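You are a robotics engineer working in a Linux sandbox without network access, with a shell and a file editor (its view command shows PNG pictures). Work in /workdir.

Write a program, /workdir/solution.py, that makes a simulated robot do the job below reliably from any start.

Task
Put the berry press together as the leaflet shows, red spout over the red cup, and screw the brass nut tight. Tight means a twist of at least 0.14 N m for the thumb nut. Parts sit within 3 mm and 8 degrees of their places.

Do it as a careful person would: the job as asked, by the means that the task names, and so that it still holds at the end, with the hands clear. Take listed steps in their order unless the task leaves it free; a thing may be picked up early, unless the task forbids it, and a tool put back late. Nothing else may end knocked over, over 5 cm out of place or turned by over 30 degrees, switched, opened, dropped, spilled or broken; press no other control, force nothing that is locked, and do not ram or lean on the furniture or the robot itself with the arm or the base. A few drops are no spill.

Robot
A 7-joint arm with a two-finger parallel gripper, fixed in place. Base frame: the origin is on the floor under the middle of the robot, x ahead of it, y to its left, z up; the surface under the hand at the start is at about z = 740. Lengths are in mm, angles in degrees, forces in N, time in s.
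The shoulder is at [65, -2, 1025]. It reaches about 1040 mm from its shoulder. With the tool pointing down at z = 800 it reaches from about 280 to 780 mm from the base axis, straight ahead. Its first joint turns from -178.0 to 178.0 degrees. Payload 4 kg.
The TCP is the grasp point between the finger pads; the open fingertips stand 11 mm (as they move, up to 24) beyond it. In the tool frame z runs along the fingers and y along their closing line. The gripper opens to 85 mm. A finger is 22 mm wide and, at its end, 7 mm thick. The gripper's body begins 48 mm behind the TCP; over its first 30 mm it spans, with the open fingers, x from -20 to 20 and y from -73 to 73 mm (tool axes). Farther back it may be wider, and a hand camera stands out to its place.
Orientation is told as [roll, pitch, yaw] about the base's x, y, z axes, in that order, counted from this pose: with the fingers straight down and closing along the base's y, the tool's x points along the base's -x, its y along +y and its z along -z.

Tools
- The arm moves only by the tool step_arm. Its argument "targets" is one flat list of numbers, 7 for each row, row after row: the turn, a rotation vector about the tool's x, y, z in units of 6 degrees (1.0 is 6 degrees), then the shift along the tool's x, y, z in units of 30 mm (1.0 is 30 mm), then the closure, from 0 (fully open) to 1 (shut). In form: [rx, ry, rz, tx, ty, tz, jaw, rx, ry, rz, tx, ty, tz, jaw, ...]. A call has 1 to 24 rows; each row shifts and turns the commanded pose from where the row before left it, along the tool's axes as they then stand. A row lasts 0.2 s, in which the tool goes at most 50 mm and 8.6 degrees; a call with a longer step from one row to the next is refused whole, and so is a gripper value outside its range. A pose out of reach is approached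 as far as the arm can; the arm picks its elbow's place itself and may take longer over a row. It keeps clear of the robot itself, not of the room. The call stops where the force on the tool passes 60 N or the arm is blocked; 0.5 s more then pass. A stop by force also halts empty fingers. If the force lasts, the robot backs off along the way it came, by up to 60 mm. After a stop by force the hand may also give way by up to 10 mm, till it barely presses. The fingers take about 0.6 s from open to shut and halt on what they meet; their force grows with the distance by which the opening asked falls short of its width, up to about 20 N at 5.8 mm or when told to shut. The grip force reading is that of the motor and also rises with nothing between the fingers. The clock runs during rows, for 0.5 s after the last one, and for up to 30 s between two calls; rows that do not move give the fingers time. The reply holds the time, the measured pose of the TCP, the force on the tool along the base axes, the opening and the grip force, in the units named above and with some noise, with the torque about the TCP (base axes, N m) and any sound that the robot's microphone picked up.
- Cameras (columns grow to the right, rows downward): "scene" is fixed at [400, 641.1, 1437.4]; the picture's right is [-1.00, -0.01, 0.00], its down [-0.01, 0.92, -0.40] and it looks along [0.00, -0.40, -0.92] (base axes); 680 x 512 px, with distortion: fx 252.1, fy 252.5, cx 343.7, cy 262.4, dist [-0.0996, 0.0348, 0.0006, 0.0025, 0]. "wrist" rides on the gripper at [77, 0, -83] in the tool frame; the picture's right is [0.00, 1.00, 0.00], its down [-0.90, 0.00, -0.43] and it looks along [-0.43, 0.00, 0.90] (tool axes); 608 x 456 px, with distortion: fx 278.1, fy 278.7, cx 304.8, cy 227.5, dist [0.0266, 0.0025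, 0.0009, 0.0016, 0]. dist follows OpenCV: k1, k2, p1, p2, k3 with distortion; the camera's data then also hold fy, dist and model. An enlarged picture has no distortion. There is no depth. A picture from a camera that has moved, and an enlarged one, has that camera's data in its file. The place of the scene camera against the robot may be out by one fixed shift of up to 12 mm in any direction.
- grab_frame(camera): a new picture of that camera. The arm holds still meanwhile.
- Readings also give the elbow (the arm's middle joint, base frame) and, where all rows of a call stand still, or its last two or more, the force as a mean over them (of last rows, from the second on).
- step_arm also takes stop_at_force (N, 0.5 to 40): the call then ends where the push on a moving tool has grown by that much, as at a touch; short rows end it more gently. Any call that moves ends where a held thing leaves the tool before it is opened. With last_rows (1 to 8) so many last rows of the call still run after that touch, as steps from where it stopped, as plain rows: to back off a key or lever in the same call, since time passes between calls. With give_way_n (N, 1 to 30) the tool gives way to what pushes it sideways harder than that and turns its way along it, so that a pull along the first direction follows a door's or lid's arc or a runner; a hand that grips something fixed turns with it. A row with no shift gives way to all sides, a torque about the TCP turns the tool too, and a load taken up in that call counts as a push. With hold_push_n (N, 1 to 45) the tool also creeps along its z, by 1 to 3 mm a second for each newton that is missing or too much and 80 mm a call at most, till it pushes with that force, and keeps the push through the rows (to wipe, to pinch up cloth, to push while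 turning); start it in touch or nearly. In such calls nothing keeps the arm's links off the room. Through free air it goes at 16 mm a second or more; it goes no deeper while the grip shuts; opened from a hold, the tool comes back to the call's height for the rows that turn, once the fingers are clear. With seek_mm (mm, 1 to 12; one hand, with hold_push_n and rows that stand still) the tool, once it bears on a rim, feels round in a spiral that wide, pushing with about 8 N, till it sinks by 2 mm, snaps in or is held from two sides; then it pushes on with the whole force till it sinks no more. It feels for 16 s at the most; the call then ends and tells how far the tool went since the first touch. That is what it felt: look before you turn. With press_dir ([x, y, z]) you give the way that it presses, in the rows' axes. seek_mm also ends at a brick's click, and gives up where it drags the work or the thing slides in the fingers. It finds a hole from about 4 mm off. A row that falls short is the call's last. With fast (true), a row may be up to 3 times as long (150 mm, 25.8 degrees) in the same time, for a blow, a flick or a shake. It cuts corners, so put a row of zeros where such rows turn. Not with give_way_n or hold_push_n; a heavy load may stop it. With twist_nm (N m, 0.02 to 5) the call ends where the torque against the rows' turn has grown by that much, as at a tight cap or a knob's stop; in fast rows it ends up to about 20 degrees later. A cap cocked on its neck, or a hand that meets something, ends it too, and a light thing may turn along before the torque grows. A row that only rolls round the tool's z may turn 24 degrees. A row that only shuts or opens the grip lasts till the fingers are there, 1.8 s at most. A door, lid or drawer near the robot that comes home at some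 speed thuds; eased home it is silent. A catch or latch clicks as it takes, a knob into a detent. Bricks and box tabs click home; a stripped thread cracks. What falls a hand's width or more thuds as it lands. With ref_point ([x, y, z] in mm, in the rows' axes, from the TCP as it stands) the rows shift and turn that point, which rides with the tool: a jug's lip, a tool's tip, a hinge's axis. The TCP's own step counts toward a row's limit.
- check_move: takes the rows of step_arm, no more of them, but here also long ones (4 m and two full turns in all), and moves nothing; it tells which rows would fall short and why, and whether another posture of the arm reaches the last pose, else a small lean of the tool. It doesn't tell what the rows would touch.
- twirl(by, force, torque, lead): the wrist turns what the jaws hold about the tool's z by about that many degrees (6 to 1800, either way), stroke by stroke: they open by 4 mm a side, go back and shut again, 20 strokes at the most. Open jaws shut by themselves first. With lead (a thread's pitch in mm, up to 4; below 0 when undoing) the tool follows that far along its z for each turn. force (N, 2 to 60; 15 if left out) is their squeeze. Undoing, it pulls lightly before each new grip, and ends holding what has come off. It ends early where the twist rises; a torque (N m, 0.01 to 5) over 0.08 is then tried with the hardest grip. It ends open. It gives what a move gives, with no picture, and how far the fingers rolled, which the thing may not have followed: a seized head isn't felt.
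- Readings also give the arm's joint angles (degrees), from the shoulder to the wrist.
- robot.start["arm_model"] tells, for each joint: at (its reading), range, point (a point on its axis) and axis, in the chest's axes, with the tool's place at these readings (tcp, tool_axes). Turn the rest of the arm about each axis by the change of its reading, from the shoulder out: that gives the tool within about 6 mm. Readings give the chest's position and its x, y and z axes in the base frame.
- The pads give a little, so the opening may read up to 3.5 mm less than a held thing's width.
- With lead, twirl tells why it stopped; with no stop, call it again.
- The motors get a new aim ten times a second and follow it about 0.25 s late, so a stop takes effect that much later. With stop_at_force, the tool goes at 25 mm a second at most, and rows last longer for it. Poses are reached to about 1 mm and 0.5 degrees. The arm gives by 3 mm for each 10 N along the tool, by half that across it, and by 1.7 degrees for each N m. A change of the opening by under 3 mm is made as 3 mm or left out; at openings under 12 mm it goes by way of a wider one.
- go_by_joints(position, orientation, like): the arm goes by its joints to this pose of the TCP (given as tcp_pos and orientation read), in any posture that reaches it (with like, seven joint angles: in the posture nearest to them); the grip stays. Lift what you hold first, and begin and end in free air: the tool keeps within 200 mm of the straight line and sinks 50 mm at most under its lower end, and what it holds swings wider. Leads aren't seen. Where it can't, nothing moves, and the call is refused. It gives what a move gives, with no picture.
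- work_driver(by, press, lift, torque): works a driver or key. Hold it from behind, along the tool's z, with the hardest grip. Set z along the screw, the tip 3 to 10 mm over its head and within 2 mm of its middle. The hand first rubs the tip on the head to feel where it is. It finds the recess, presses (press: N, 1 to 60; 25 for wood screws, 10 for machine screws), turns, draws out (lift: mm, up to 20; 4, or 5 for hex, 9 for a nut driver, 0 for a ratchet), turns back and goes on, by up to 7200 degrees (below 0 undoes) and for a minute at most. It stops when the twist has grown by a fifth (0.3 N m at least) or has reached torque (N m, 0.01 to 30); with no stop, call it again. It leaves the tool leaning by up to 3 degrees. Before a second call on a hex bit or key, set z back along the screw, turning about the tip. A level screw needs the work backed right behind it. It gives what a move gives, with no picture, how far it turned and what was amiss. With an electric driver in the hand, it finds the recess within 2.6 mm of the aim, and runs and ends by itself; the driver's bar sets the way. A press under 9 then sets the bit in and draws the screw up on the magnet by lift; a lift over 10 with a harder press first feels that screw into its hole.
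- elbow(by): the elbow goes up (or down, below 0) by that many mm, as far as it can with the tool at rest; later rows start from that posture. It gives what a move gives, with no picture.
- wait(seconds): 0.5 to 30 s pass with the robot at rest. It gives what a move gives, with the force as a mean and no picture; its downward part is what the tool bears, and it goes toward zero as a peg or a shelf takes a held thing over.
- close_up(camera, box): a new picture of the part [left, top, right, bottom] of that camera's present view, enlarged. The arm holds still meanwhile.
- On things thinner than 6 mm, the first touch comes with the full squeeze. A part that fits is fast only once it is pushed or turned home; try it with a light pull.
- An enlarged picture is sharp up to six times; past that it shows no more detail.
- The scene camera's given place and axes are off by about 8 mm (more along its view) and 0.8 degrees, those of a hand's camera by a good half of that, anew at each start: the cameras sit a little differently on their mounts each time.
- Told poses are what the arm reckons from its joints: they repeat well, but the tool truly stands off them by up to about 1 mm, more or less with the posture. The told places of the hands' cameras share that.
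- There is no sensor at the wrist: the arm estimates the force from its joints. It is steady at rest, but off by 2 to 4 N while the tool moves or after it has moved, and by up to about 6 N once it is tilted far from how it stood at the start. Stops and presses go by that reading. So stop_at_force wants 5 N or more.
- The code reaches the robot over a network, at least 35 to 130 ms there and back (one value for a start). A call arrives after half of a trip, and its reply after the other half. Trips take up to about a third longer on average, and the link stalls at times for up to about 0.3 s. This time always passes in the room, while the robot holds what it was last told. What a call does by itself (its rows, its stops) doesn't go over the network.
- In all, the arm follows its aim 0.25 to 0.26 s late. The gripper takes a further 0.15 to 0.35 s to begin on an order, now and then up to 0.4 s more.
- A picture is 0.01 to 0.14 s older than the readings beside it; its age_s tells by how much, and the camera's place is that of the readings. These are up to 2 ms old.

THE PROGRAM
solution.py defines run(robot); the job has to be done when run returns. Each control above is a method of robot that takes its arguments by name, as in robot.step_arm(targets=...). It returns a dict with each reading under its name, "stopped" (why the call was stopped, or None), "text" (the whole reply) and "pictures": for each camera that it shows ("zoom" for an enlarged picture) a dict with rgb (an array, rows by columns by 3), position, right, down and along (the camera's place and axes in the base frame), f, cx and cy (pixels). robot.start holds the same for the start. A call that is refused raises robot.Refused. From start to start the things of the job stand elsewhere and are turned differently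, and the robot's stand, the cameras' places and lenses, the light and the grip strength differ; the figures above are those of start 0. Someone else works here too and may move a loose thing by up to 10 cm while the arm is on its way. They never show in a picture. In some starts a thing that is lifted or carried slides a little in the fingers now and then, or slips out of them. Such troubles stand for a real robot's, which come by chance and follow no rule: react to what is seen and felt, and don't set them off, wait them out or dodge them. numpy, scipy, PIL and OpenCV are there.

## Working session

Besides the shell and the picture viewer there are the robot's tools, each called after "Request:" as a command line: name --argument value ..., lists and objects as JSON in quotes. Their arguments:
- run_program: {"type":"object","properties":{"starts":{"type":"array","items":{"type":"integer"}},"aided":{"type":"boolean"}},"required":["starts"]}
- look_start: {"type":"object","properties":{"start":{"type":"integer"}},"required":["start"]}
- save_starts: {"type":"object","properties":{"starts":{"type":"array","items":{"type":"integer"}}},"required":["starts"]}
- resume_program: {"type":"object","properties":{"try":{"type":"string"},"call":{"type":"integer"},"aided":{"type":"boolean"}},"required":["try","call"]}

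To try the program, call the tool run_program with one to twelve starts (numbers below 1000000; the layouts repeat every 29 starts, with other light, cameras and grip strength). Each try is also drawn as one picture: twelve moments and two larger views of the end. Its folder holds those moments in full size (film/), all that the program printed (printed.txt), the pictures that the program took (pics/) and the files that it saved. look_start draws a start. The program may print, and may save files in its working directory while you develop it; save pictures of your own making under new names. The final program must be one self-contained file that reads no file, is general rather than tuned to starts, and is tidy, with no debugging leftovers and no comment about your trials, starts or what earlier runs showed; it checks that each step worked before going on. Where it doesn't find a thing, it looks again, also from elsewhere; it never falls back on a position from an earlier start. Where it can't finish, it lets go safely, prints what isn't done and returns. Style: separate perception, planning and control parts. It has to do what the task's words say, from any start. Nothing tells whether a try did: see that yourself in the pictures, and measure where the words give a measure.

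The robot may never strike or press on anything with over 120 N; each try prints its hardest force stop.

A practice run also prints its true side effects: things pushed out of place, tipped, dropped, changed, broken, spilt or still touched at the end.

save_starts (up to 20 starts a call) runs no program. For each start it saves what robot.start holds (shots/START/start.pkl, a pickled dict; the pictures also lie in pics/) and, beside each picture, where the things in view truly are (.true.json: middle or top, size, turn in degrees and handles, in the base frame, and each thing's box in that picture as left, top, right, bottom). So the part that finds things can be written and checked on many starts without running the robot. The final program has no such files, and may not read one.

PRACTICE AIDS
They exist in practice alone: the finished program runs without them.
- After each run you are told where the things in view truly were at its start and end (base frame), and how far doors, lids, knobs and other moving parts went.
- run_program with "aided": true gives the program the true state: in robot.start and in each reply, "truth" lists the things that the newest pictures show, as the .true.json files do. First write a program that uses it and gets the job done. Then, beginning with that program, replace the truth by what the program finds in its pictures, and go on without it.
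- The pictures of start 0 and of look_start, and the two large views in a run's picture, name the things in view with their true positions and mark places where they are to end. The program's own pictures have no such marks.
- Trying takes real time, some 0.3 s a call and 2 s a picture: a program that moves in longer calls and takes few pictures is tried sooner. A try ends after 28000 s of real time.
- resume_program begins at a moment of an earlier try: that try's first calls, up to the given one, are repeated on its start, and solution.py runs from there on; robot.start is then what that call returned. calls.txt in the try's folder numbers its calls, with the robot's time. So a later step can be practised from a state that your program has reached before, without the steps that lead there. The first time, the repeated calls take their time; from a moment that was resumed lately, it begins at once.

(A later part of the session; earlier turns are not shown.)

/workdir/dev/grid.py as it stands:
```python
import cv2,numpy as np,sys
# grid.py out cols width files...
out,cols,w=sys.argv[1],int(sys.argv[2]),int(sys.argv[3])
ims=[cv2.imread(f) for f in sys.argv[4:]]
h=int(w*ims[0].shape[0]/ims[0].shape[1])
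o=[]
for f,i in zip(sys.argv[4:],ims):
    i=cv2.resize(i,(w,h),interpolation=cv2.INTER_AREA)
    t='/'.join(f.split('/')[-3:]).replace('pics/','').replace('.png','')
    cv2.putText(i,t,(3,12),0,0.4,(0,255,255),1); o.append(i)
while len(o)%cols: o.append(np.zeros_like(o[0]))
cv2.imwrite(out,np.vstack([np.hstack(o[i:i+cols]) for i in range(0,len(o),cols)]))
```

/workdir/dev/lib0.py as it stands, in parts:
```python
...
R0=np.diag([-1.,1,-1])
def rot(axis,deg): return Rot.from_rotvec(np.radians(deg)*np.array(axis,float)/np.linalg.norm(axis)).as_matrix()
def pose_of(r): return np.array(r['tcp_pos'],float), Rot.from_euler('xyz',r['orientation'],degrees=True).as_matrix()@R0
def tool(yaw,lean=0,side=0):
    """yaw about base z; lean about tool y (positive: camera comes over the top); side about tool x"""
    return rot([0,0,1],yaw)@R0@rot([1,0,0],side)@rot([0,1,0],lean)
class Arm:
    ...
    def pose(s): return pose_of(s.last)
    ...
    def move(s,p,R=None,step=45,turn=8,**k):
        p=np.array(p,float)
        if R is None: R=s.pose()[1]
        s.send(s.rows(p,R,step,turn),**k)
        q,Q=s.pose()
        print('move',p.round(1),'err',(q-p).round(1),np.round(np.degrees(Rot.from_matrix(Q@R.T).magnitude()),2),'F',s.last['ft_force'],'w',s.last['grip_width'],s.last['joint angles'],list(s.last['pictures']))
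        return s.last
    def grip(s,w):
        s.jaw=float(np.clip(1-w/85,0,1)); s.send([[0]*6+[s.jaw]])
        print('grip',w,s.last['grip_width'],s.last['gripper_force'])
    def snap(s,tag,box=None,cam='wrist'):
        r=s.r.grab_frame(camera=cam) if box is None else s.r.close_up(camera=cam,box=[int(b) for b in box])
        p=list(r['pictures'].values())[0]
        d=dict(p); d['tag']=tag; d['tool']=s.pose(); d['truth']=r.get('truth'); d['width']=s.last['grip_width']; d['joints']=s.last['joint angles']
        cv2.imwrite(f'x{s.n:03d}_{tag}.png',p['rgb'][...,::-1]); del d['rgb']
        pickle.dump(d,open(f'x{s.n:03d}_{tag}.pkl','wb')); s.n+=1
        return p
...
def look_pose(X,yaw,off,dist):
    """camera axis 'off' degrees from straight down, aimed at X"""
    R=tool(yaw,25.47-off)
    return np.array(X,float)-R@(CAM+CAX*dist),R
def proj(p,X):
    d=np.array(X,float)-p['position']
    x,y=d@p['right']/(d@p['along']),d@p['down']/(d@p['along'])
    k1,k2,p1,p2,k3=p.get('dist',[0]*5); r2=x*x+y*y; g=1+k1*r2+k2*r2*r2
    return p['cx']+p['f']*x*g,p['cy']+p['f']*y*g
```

View /workdir/view/g.png

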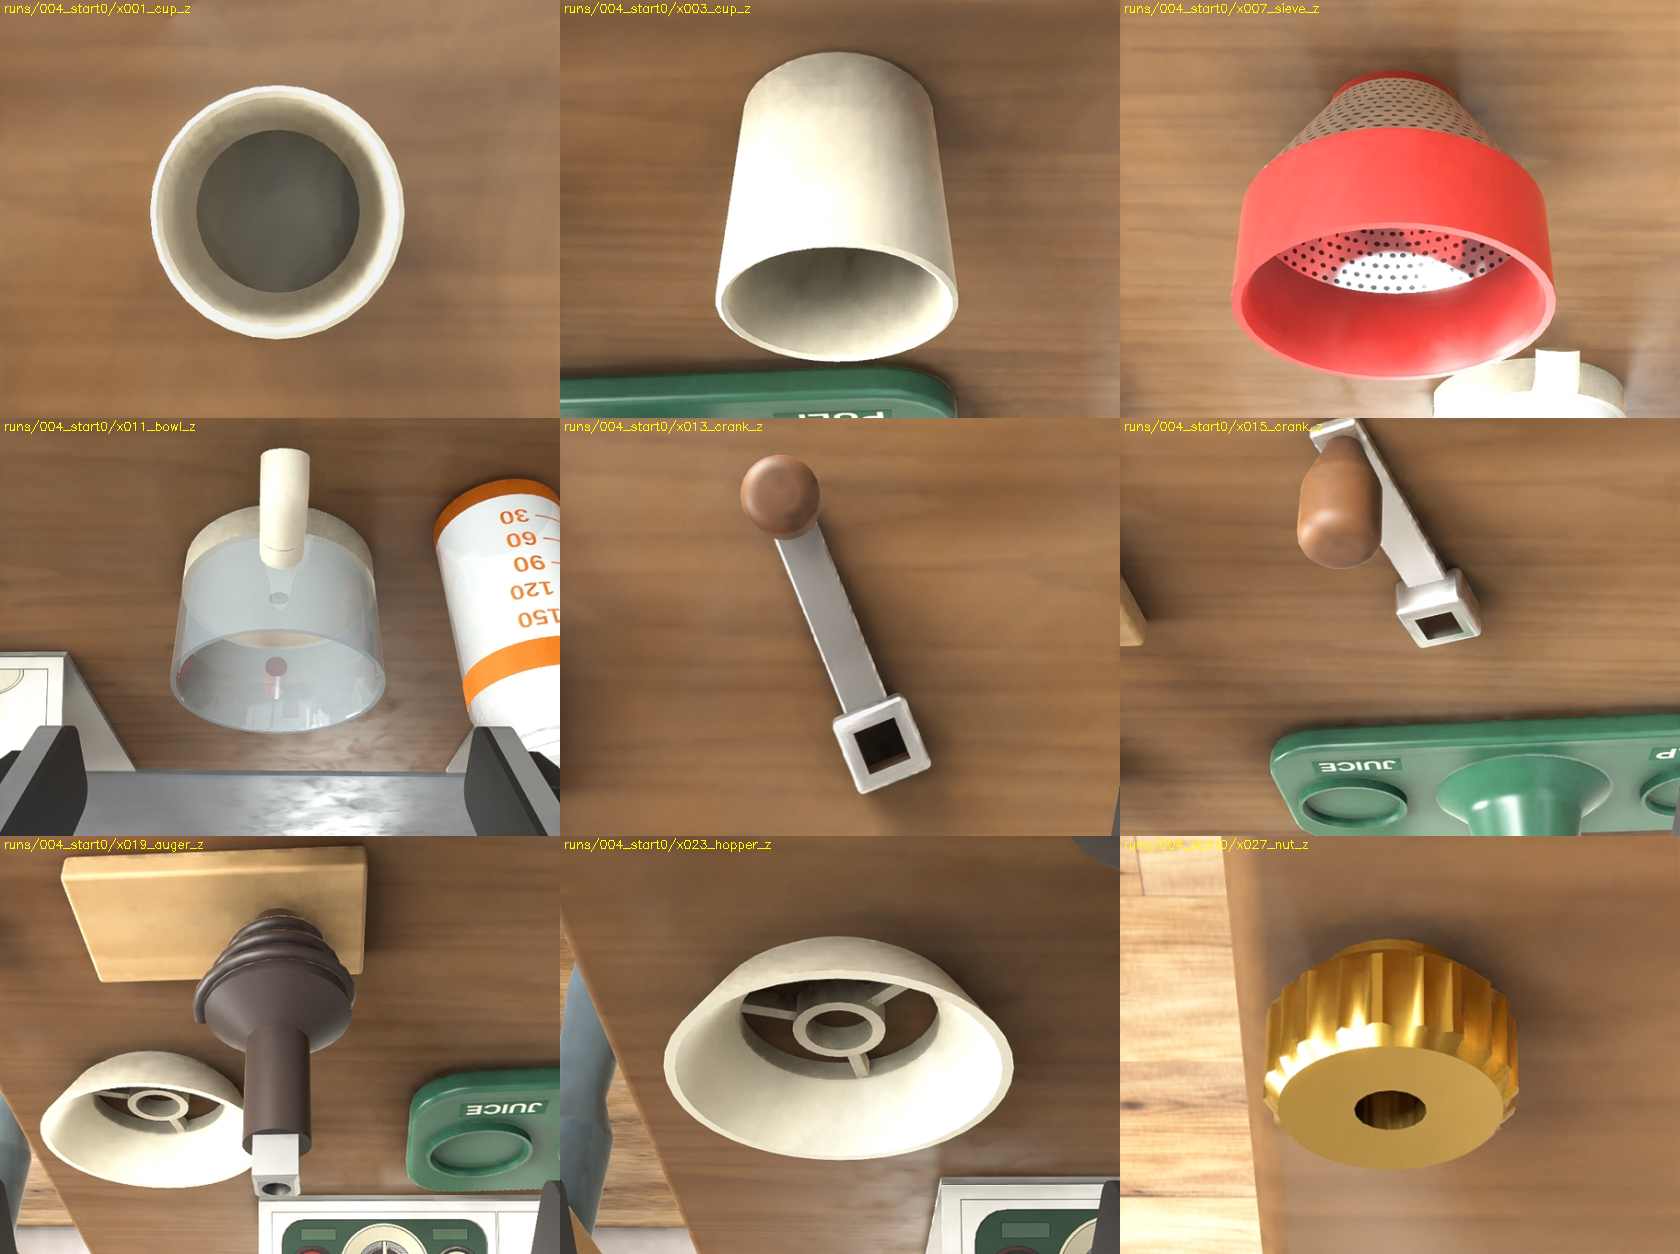

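```bash
cd /workdir; cat >> dev/lib0.py <<'EOF'
class Kin:
    def __init__(s,start):
        m=start['arm_model']; C=np.array(start['chest axes'],float).T; c=np.array(start['chest position'],float)
        s.at=np.array(m['at']); s.rng=np.array(m['range']); s.pt=np.array(m['point'])@C.T+c
        s.ax=np.array(m['axis'])@C.T; s.ax/=np.linalg.norm(s.ax,axis=1)[:,None]
        s.p,s.R=pose_of(start)
    def fk(s,q):
        Rs=Rot.from_rotvec(s.ax*np.radians(q-s.at)[:,None]).as_matrix()
        R=np.eye(3);t=np.zeros(3);P=[];A=[]
        for i in range(7):
            P.append(R@s.pt[i]+t);A.append(R@s.ax[i])
            t=t+R@(s.pt[i]-Rs[i]@s.pt[i]);R=R@Rs[i]
        return R@s.p+t,R@s.R,np.array(P),np.array(A)
    def ik(s,p,R,q=None):
        if q is None:
            w=p-309.5*R[:,2]-s.pt[1]; az=np.degrees(np.arctan2(w[1],w[0]))
            q=np.array([az,30,0,70,0,60,0.]); Q=s.fk(q)[1]
            d=Rot.from_matrix(Q.T@R).as_quat(); q[6]=-((np.degrees(2*np.arctan2(d[2],d[3]))+180)%360-180)
        q=np.array(q,float)
        for it in range(60):
            a,Q,P,A=s.fk(q)
            e=np.r_[p-a,300*Rot.from_matrix(R@Q.T).as_rotvec()]
            if np.linalg.norm(e)<0.3: return q
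            J=np.vstack([np.cross(A,a-P).T,300*A.T]); J[:,2]=0
            d=J.T@np.linalg.solve(J@J.T+100*np.eye(6),e)
            q+=np.degrees(d)*min(1,0.4/np.abs(d).max())
            q[3]=max(q[3],8)
        return None
def goto(a,p,R):
    q=a.kin.ik(np.array(p,float),R)
    if q is None: print('no ik',p); return False
    o=Rot.from_matrix(R@R0.T).as_euler('xyz',degrees=True)
    try: a.last=a.r.go_by_joints(position=[float(x) for x in p],orientation=[float(x) for x in o],like=[float(x) for x in q])
    except a.r.Refused as e: print('refused',e); return False
    print('goto',np.round(p),q.round(),a.last['joint angles'],(a.pose()[0]-p).round(1),a.last['time'])
    return True
EOF
python3 - <<'EOF'
exec(open('dev/lib0.py').read())
import glob,time
st=pickle.load(open('shots/0/start.pkl','rb')); k=Kin(st)
for f in sorted(glob.glob('runs/004_start0/x*.pkl'))[::4]:
    d=pickle.load(open(f,'rb')); p,R,_,_=k.fk(np.array(d['joints']))
    print((p-d['tool'][0]).round(1),np.degrees(Rot.from_matrix(R@d['tool'][1].T).magnitude()).round(2))
p,R,P,A=k.fk(np.zeros(7)); print(p.round(1),R.round(2),P.round(1),A.round(2))
t=time.time()
for X in ([456,532,970],[746,202,970],[239,788,790]):
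  for lean in (0,10,40):
    q=k.ik(np.array(X,float),tool(225,lean)); print(X,lean,None if q is None else q.round())
print(time.time()-t)
EOF
cat > dev/e2.py <<'EOF'
def run(robot):
    a=Arm(robot); a.kin=Kin(robot.start); T={t['name']:t for t in robot.start['truth']}
    def view(n,X,yaw,off,dist,size,extra=()):
        p,R=look_pose(X,yaw,off,dist)
        q,_=a.pose()
        if q[2]<1040: a.move([q[0],q[1],1040])
        hi=np.array([p[0],p[1],max(p[2],1040)])
        if not goto(a,hi,R): return
        if p[2]<1040: a.move(p,R)
        pic=a.snap(n)
        for Y,sz in ((X,size),)+tuple(extra):
            u,v=proj(pic,Y); h=max(38,278*sz/((np.array(Y)-pic['position'])@pic['along'])/2)
            u=np.clip(u,h*4/3,608-h*4/3); v=np.clip(v,h,456-h)
            a.snap(n+'_z',[u-h*4/3,v-h,u+h*4/3,v+h])
    X=T['berry press foot']['centre']; F=lambda z:[X[0],X[1],z]
    ex=((F(960),40),(F(820),110))
    view('foot',F(820),225,0,380,260,ex)
    view('foot',F(850),225,-45,330,270,ex)
    view('foot',F(850),225,-75,330,270,ex)
    view('foot',F(850),135,40,380,270,ex)
    view('foot',F(850),300,-30,380,270,ex)
    for n,k,size in (('press bowl','bowl',170),('cone sieve','sieve',115),('auger','auger',140),('hopper','hopper',130),('berry press crank','crank',130),('thumb nut','nut',50)):
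        X=T[n]['centre']; az=np.degrees(np.arctan2(X[1],X[0]-60))
        view(k,X,az+180,0,260,size)
        if k=='bowl': view(k,X,az+180+20,-50,280,size)
        if k in('hopper','nut'): view(k,X,az+180,-50,280,size)
    # gripper seen by the scene camera
    sc=robot.start['pictures']['scene']
    for yaw,lean,w in ((270,60,85),(270,60,5),(190,50,5)):
        q,_=a.pose()
        if q[2]<1040: a.move([q[0],q[1],1040])
        goto(a,[400,400,1100],tool(270,60)@rot([0,0,1],yaw-270)); a.grip(w)
        p,R=a.pose(); u,v=proj(sc,p-R[:,2]*70)
        a.snap('grip',[u-110,v-82,u+110,v+82],cam='scene')
    for w in (85,55,25,0):
        a.grip(w); a.snap('fing')
EOF
cat dev/lib0.py dev/e2.py > solution.py
```

```text
[-0.3 -0.3  0.4] 0.11
[ 0.3 -0.1  0.1] 0.1
[0.6 0.1 0. ] 0.11
[-0.5  0.3 -0. ] 0.11
[-0.  -0.4 -0. ] 0.11
[ 0.2 -0.3 -0.2] 0.15
[0.2 0.2 0.5] 0.17
[-0.3  0.4  0.3] 0.08
[6.0200e+01 7.0000e-01 2.0697e+03] [[-1.  0. -0.]
 [-0. -1.  0.]
 [-0.  0.  1.]] [[ 6.0000e+01 -2.0000e-01  8.9650e+02]
 [ 6.0000e+01 -5.6000e+00  1.0249e+03]
 [ 5.9900e+01 -1.1900e+01  1.2353e+03]
 [ 6.0000e+01 -5.6000e+00  1.4457e+03]
 [ 6.0100e+01  8.0000e-01  1.6542e+03]
 [ 6.0100e+01  1.0000e+00  1.7601e+03]
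 [ 6.0100e+01  1.1000e+00  1.9275e+03]] [[ 0.  0.  1.]
 [ 0.  1.  0.]
 [-0. -0. -1.]
 [ 0.  1. -0.]
 [ 0.  0. -1.]
 [ 0.  1.  0.]
 [ 0. -0. -1.]]
[456, 532, 970] 0 [53. 56.  0. 30.  0. 94. -8.]
[456, 532, 970] 10 [54. 45.  0. 53.  2. 72. -9.]
[456, 532, 970] 40 [ 57.  30.   0.  95.  27.  17. -35.]
[746, 202, 970] 0 None
[746, 202, 970] 10 [14. 57.  0. 28. -5. 86. 31.]
[746, 202, 970] 40 [  6.  40.   0.  77. -41.  37.  66.]
[239, 788, 790] 0 None
[239, 788, 790] 10 None
[239, 788, 790] 40 [ 87.  66.   0.  57.  48.  35. -76.]
0.030872106552124023
```

Request:
run_program --starts '[0]' --aided true

```text
start 0: the program ran to its end; ended at 110 s after 76 calls; force stops 0; side effects: none; picture: runs/005_start0/film.png
truly, at the start (base frame, mm): berry press foot middle [456.0, 532.0, 854.0], turned -40.0 degrees; pulp cup middle [252.0, 440.0, 769.0], turned -169.0 degrees; juice cup middle [422.0, 171.0, 769.0], turned -15.0 degrees; press bowl middle [239.0, 788.0, 773.0], turned 43.0 degrees; cone sieve middle [134.0, 593.0, 774.0], turned -71.0 degrees; auger middle [483.0, 274.0, 806.0], turned -42.0 degrees; hopper middle [627.0, 327.0, 755.0], turned -90.0 degrees; berry press crank middle [365.0, 348.0, 762.0], turned -113.0 degrees; thumb nut middle [581.0, 184.0, 749.0], turned 152.0 degrees; green hood middle [57.0, 750.0, 765.0], turned -45.0 degrees; drying board middle [500.0, 260.0, 763.0], turned -42.0 degrees
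truly, at the end (base frame, mm): berry press foot middle [456.0, 532.0, 854.0], turned -40.0 degrees; pulp cup middle [252.0, 440.0, 769.0], turned -169.0 degrees; juice cup middle [422.0, 171.0, 769.0], turned -15.0 degrees; press bowl middle [239.0, 788.0, 773.0], turned 43.0 degrees; cone sieve middle [134.0, 593.0, 774.0], turned -71.0 degrees; auger middle [483.0, 274.0, 806.0], turned -42.0 degrees; hopper middle [627.0, 327.0, 755.0], turned -90.0 degrees; berry press crank middle [365.0, 348.0, 762.0], turned -113.0 degrees; thumb nut middle [581.0, 184.0, 749.0], turned 152.0 degrees; drying board middle [500.0, 260.0, 763.0], turned -42.0 degrees; leaflet middle [601.0, 673.0, 873.0], turned -44.0 degrees
truly, parts that move: egg box lid turns from 0 (shut) to 150 (open) degrees: -0 at the start, -0 to -0 on the way, -0 at the end
.  0. 91. -0. 45.  0.] [82.0, 18.7, -0.8, 90.6, 0.1, 45.5, 0.2] [-0.1 -0.4 -0.1] 64.5
move [129.8 559.4 925.9] err [0.8 0.9 0.7] 0.42 F [-0.2, 2.7, -1.4] w 85.2 [81.9, 26.2, -1.1, 102.6, 1.1, 25.4, -1.1] []
move [ 130.6  560.3 1040. ] err [-0.8 -0.4 -0.2] 0.1 F [0.2, 0.6, -1.9] w 85.2 [81.1, 18.6, -2.2, 90.9, 1.1, 44.8, -1.2] []
goto [ 455.  256. 1040.] [ 33.   7.   0. 107.  -0.  41.   0.] [33.1, 6.4, 0.8, 106.6, -0.9, 41.4, 1.0] [ 0.1 -0.4  0.6] 70.1
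move [454.6 255.6 957.9] err [-0.1  0.1 -0.5] 0.25 F [0.8, 0.8, 0.7] w 85.2 [33.3, 12.9, 0.4, 116.1, 0.2, 25.8, -0.1] []
move [ 454.5  255.7 1040. ] err [-0.7  0.2  0.1] 0.1 F [0.1, 1.6, -0.8] w 85.2 [33.1, 6.5, 0.1, 106.5, 0.3, 41.6, -0.2] []
goto [ 598.  310. 1040.] [30. 26.  0. 79. -0. 49.  0.] [30.6, 26.1, 1.2, 79.2, -0.8, 49.3, 1.0] [ 0.6  0.3 -0.6] 74.3
move [597.7 310.1 906.9] err [-0.7  0.2  0.7] 0.37 F [0.7, 2.3, 0.7] w 85.2 [30.1, 33.9, 0.5, 92.7, -1.1, 28.0, 0.7] []
move [ 597.   310.3 1040. ] err [-0.5 -0.6 -0.4] 0.0 F [0.2, 2.4, 0.8] w 85.2 [30.2, 25.8, 0.5, 79.7, -0.6, 49.0, 0.3] []
refused it found no way there; nothing moved
move [ 596.5  309.7 1040. ] err [0.1 0.6 0.2] 0.0 F [0.1, 2.3, 1.3] w 85.2 [30.2, 25.8, 0.6, 79.7, -0.6, 49.0, 0.3] []
goto [ 343.  323. 1040.] [ 49.   1.   0. 113.  -0.  41.   0.] [44.2, 1.0, -4.5, 112.7, 0.1, 40.5, 0.1] [-0.2 -0.2  0.2] 80.1
move [342.7 322.6 913.9] err [-0.4  0.  -0.1] 0.37 F [1.4, 0.8, -0.4] w 85.2 [47.3, 13.1, -1.5, 126.8, 1.1, 15.0, -0.9] []
move [ 342.3  322.6 1040. ] err [-0.3 -0.9  0.2] 0.14 F [0.7, 1.8, -1.2] w 85.2 [45.9, 1.1, -2.7, 112.3, -0.1, 41.4, 0.3] []
goto [ 549.  173. 1040.] [19. 13.  0. 99. -0. 43.  0.] [21.1, 12.9, 2.5, 98.6, -1.7, 43.3, 1.8] [-0.1  0.1 -0.5] 84.8
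move [549.1 172.7 900.9] err [ 0.9 -0.3  0.3] 0.33 F [2.3, -0.3, 1.6] w 85.2 [20.6, 23.8, 1.7, 113.0, -2.0, 17.6, 1.8] []
move [ 550.   172.4 1040. ] err [-0.9 -0.5  1.2] 0.1 F [-0.8, 2.3, -0.5] w 85.2 [21.1, 12.5, 2.3, 99.0, -0.7, 42.8, 0.6] []
refused it found no way there; nothing moved
goto [ 400  400 1100] [ 21.  14.   0. 110. -74.  57. 114.] [18.8, 14.4, -2.8, 110.1, -73.4, 56.4, 113.8] [-0.5 -0.3 -0.2] 94.4
grip 85 85.2 0.0
goto [ 400  400 1100] [ 21.  14.   0. 110. -74.  57. 114.] [18.8, 14.4, -2.7, 110.1, -73.4, 56.5, 113.8] [-0.4 -0.3 -0.2] 96.0
grip 5 5.6 0.0
goto [ 400  400 1100] [ 21.  14.   0. 110. -74.  57. 194.] [-30.7, 42.7, -85.5, 108.5, -6.7, 23.4, 139.9] [0.2 0.2 0.4] 103.1
grip 5 5.6 0.1
grip 85 84.8 0.2
grip 55 54.8 0.0
grip 25 24.8 0.0
grip 0 0.0 16.1
```

```bash
cd /workdir; cat runs/005_start0/printed.txt | grep -v ^move | cut -c1-170
```

```text
goto [ 432.  508. 1092.] [ 56.  26.   0.  69.   6.  59. -13.] [56.6, 26.3, 1.1, 69.3, 4.9, 59.5, -12.2] [ 0.4  0.1 -0.4] 7.4
goto [ 328.  404. 1040.] [  73.   13.    0.  146.  146.   52. -167.] [45.8, 15.5, -31.9, 145.0, 140.4, 57.5, -158.8] [-0.4  0.3  0.3] 15.9
refused it found no way there; nothing moved
no ik [ 561.27636704  426.72363296 1080.06959204]
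goto [ 539.  389. 1069.] [ 15.  49.   0.  51. -53.  96. 107.] [14.5, 49.5, -2.7, 50.3, -51.2, 95.4, 105.6] [-0.3  0.3  0.1] 33.9
goto [ 232.  755. 1040.] [77. 51.  0. 33. -0. 70.  0.] [77.0, 51.5, -0.3, 32.6, 0.0, 70.6, 0.3] [-0.4  0.3 -0.7] 40.4
goto [ 258.  636. 1040.] [  55.   34.    0.  112. -124.   52.  151.] [55.5, 33.7, 0.7, 111.8, -124.8, 52.6, 150.8] [-0.2 -0.3 -0.7] 51.5
goto [ 130.  559. 1040.] [83. 19.  0. 91. -0. 45.  0.] [82.0, 18.7, -0.8, 90.6, 0.1, 45.5, 0.2] [-0.1 -0.4 -0.1] 64.5
goto [ 455.  256. 1040.] [ 33.   7.   0. 107.  -0.  41.   0.] [33.1, 6.4, 0.8, 106.6, -0.9, 41.4, 1.0] [ 0.1 -0.4  0.6] 70.1
goto [ 598.  310. 1040.] [30. 26.  0. 79. -0. 49.  0.] [30.6, 26.1, 1.2, 79.2, -0.8, 49.3, 1.0] [ 0.6  0.3 -0.6] 74.3
refused it found no way there; nothing moved
goto [ 343.  323. 1040.] [ 49.   1.   0. 113.  -0.  41.   0.] [44.2, 1.0, -4.5, 112.7, 0.1, 40.5, 0.1] [-0.2 -0.2  0.2] 80.1
goto [ 549.  173. 1040.] [19. 13.  0. 99. -0. 43.  0.] [21.1, 12.9, 2.5, 98.6, -1.7, 43.3, 1.8] [-0.1  0.1 -0.5] 84.8
refused it found no way there; nothing moved
goto [ 400  400 1100] [ 21.  14.   0. 110. -74.  57. 114.] [18.8, 14.4, -2.8, 110.1, -73.4, 56.4, 113.8] [-0.5 -0.3 -0.2] 94.4
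grip 85 85.2 0.0
goto [ 400  400 1100] [ 21.  14.   0. 110. -74.  57. 114.] [18.8, 14.4, -2.7, 110.1, -73.4, 56.5, 113.8] [-0.4 -0.3 -0.2] 96.0
grip 5 5.6 0.0
goto [ 400  400 1100] [ 21.  14.   0. 110. -74.  57. 194.] [-30.7, 42.7, -85.5, 108.5, -6.7, 23.4, 139.9] [0.2 0.2 0.4] 103.1
grip 5 5.6 0.1
grip 85 84.8 0.2
grip 55 54.8 0.0
grip 25 24.8 0.0
grip 0 0.0 16.1
```

```bash
cd /workdir; D=runs/005_start0; ls $D/x*png | xargs -n1 basename | tr '\n' ' '; python3 dev/grid.py view/g.png 3 600 $D/x001*png $D/x005*png $D/x006*png $D/x007*png $D/x009*png $D/x013*png $D/x015*png $D/*grip.png
```

```text
x000_foot.png x001_foot_z.png x002_foot_z.png x003_foot_z.png x004_foot.png x005_foot_z.png x006_foot_z.png x007_foot_z.png x008_foot.png x009_foot_z.png x010_foot_z.png x011_foot_z.png x012_bowl.png x013_bowl_z.png x014_bowl.png x015_bowl_z.png x016_sieve.png x017_sieve_z.png x018_auger.png x019_auger_z.png x020_hopper.png x021_hopper_z.png x022_crank.png x023_crank_z.png x024_nut.png x025_nut_z.png x026_grip.png x027_grip.png x028_grip.png x029_fing.png x030_fing.png x031_fing.png x032_fing.png 
```

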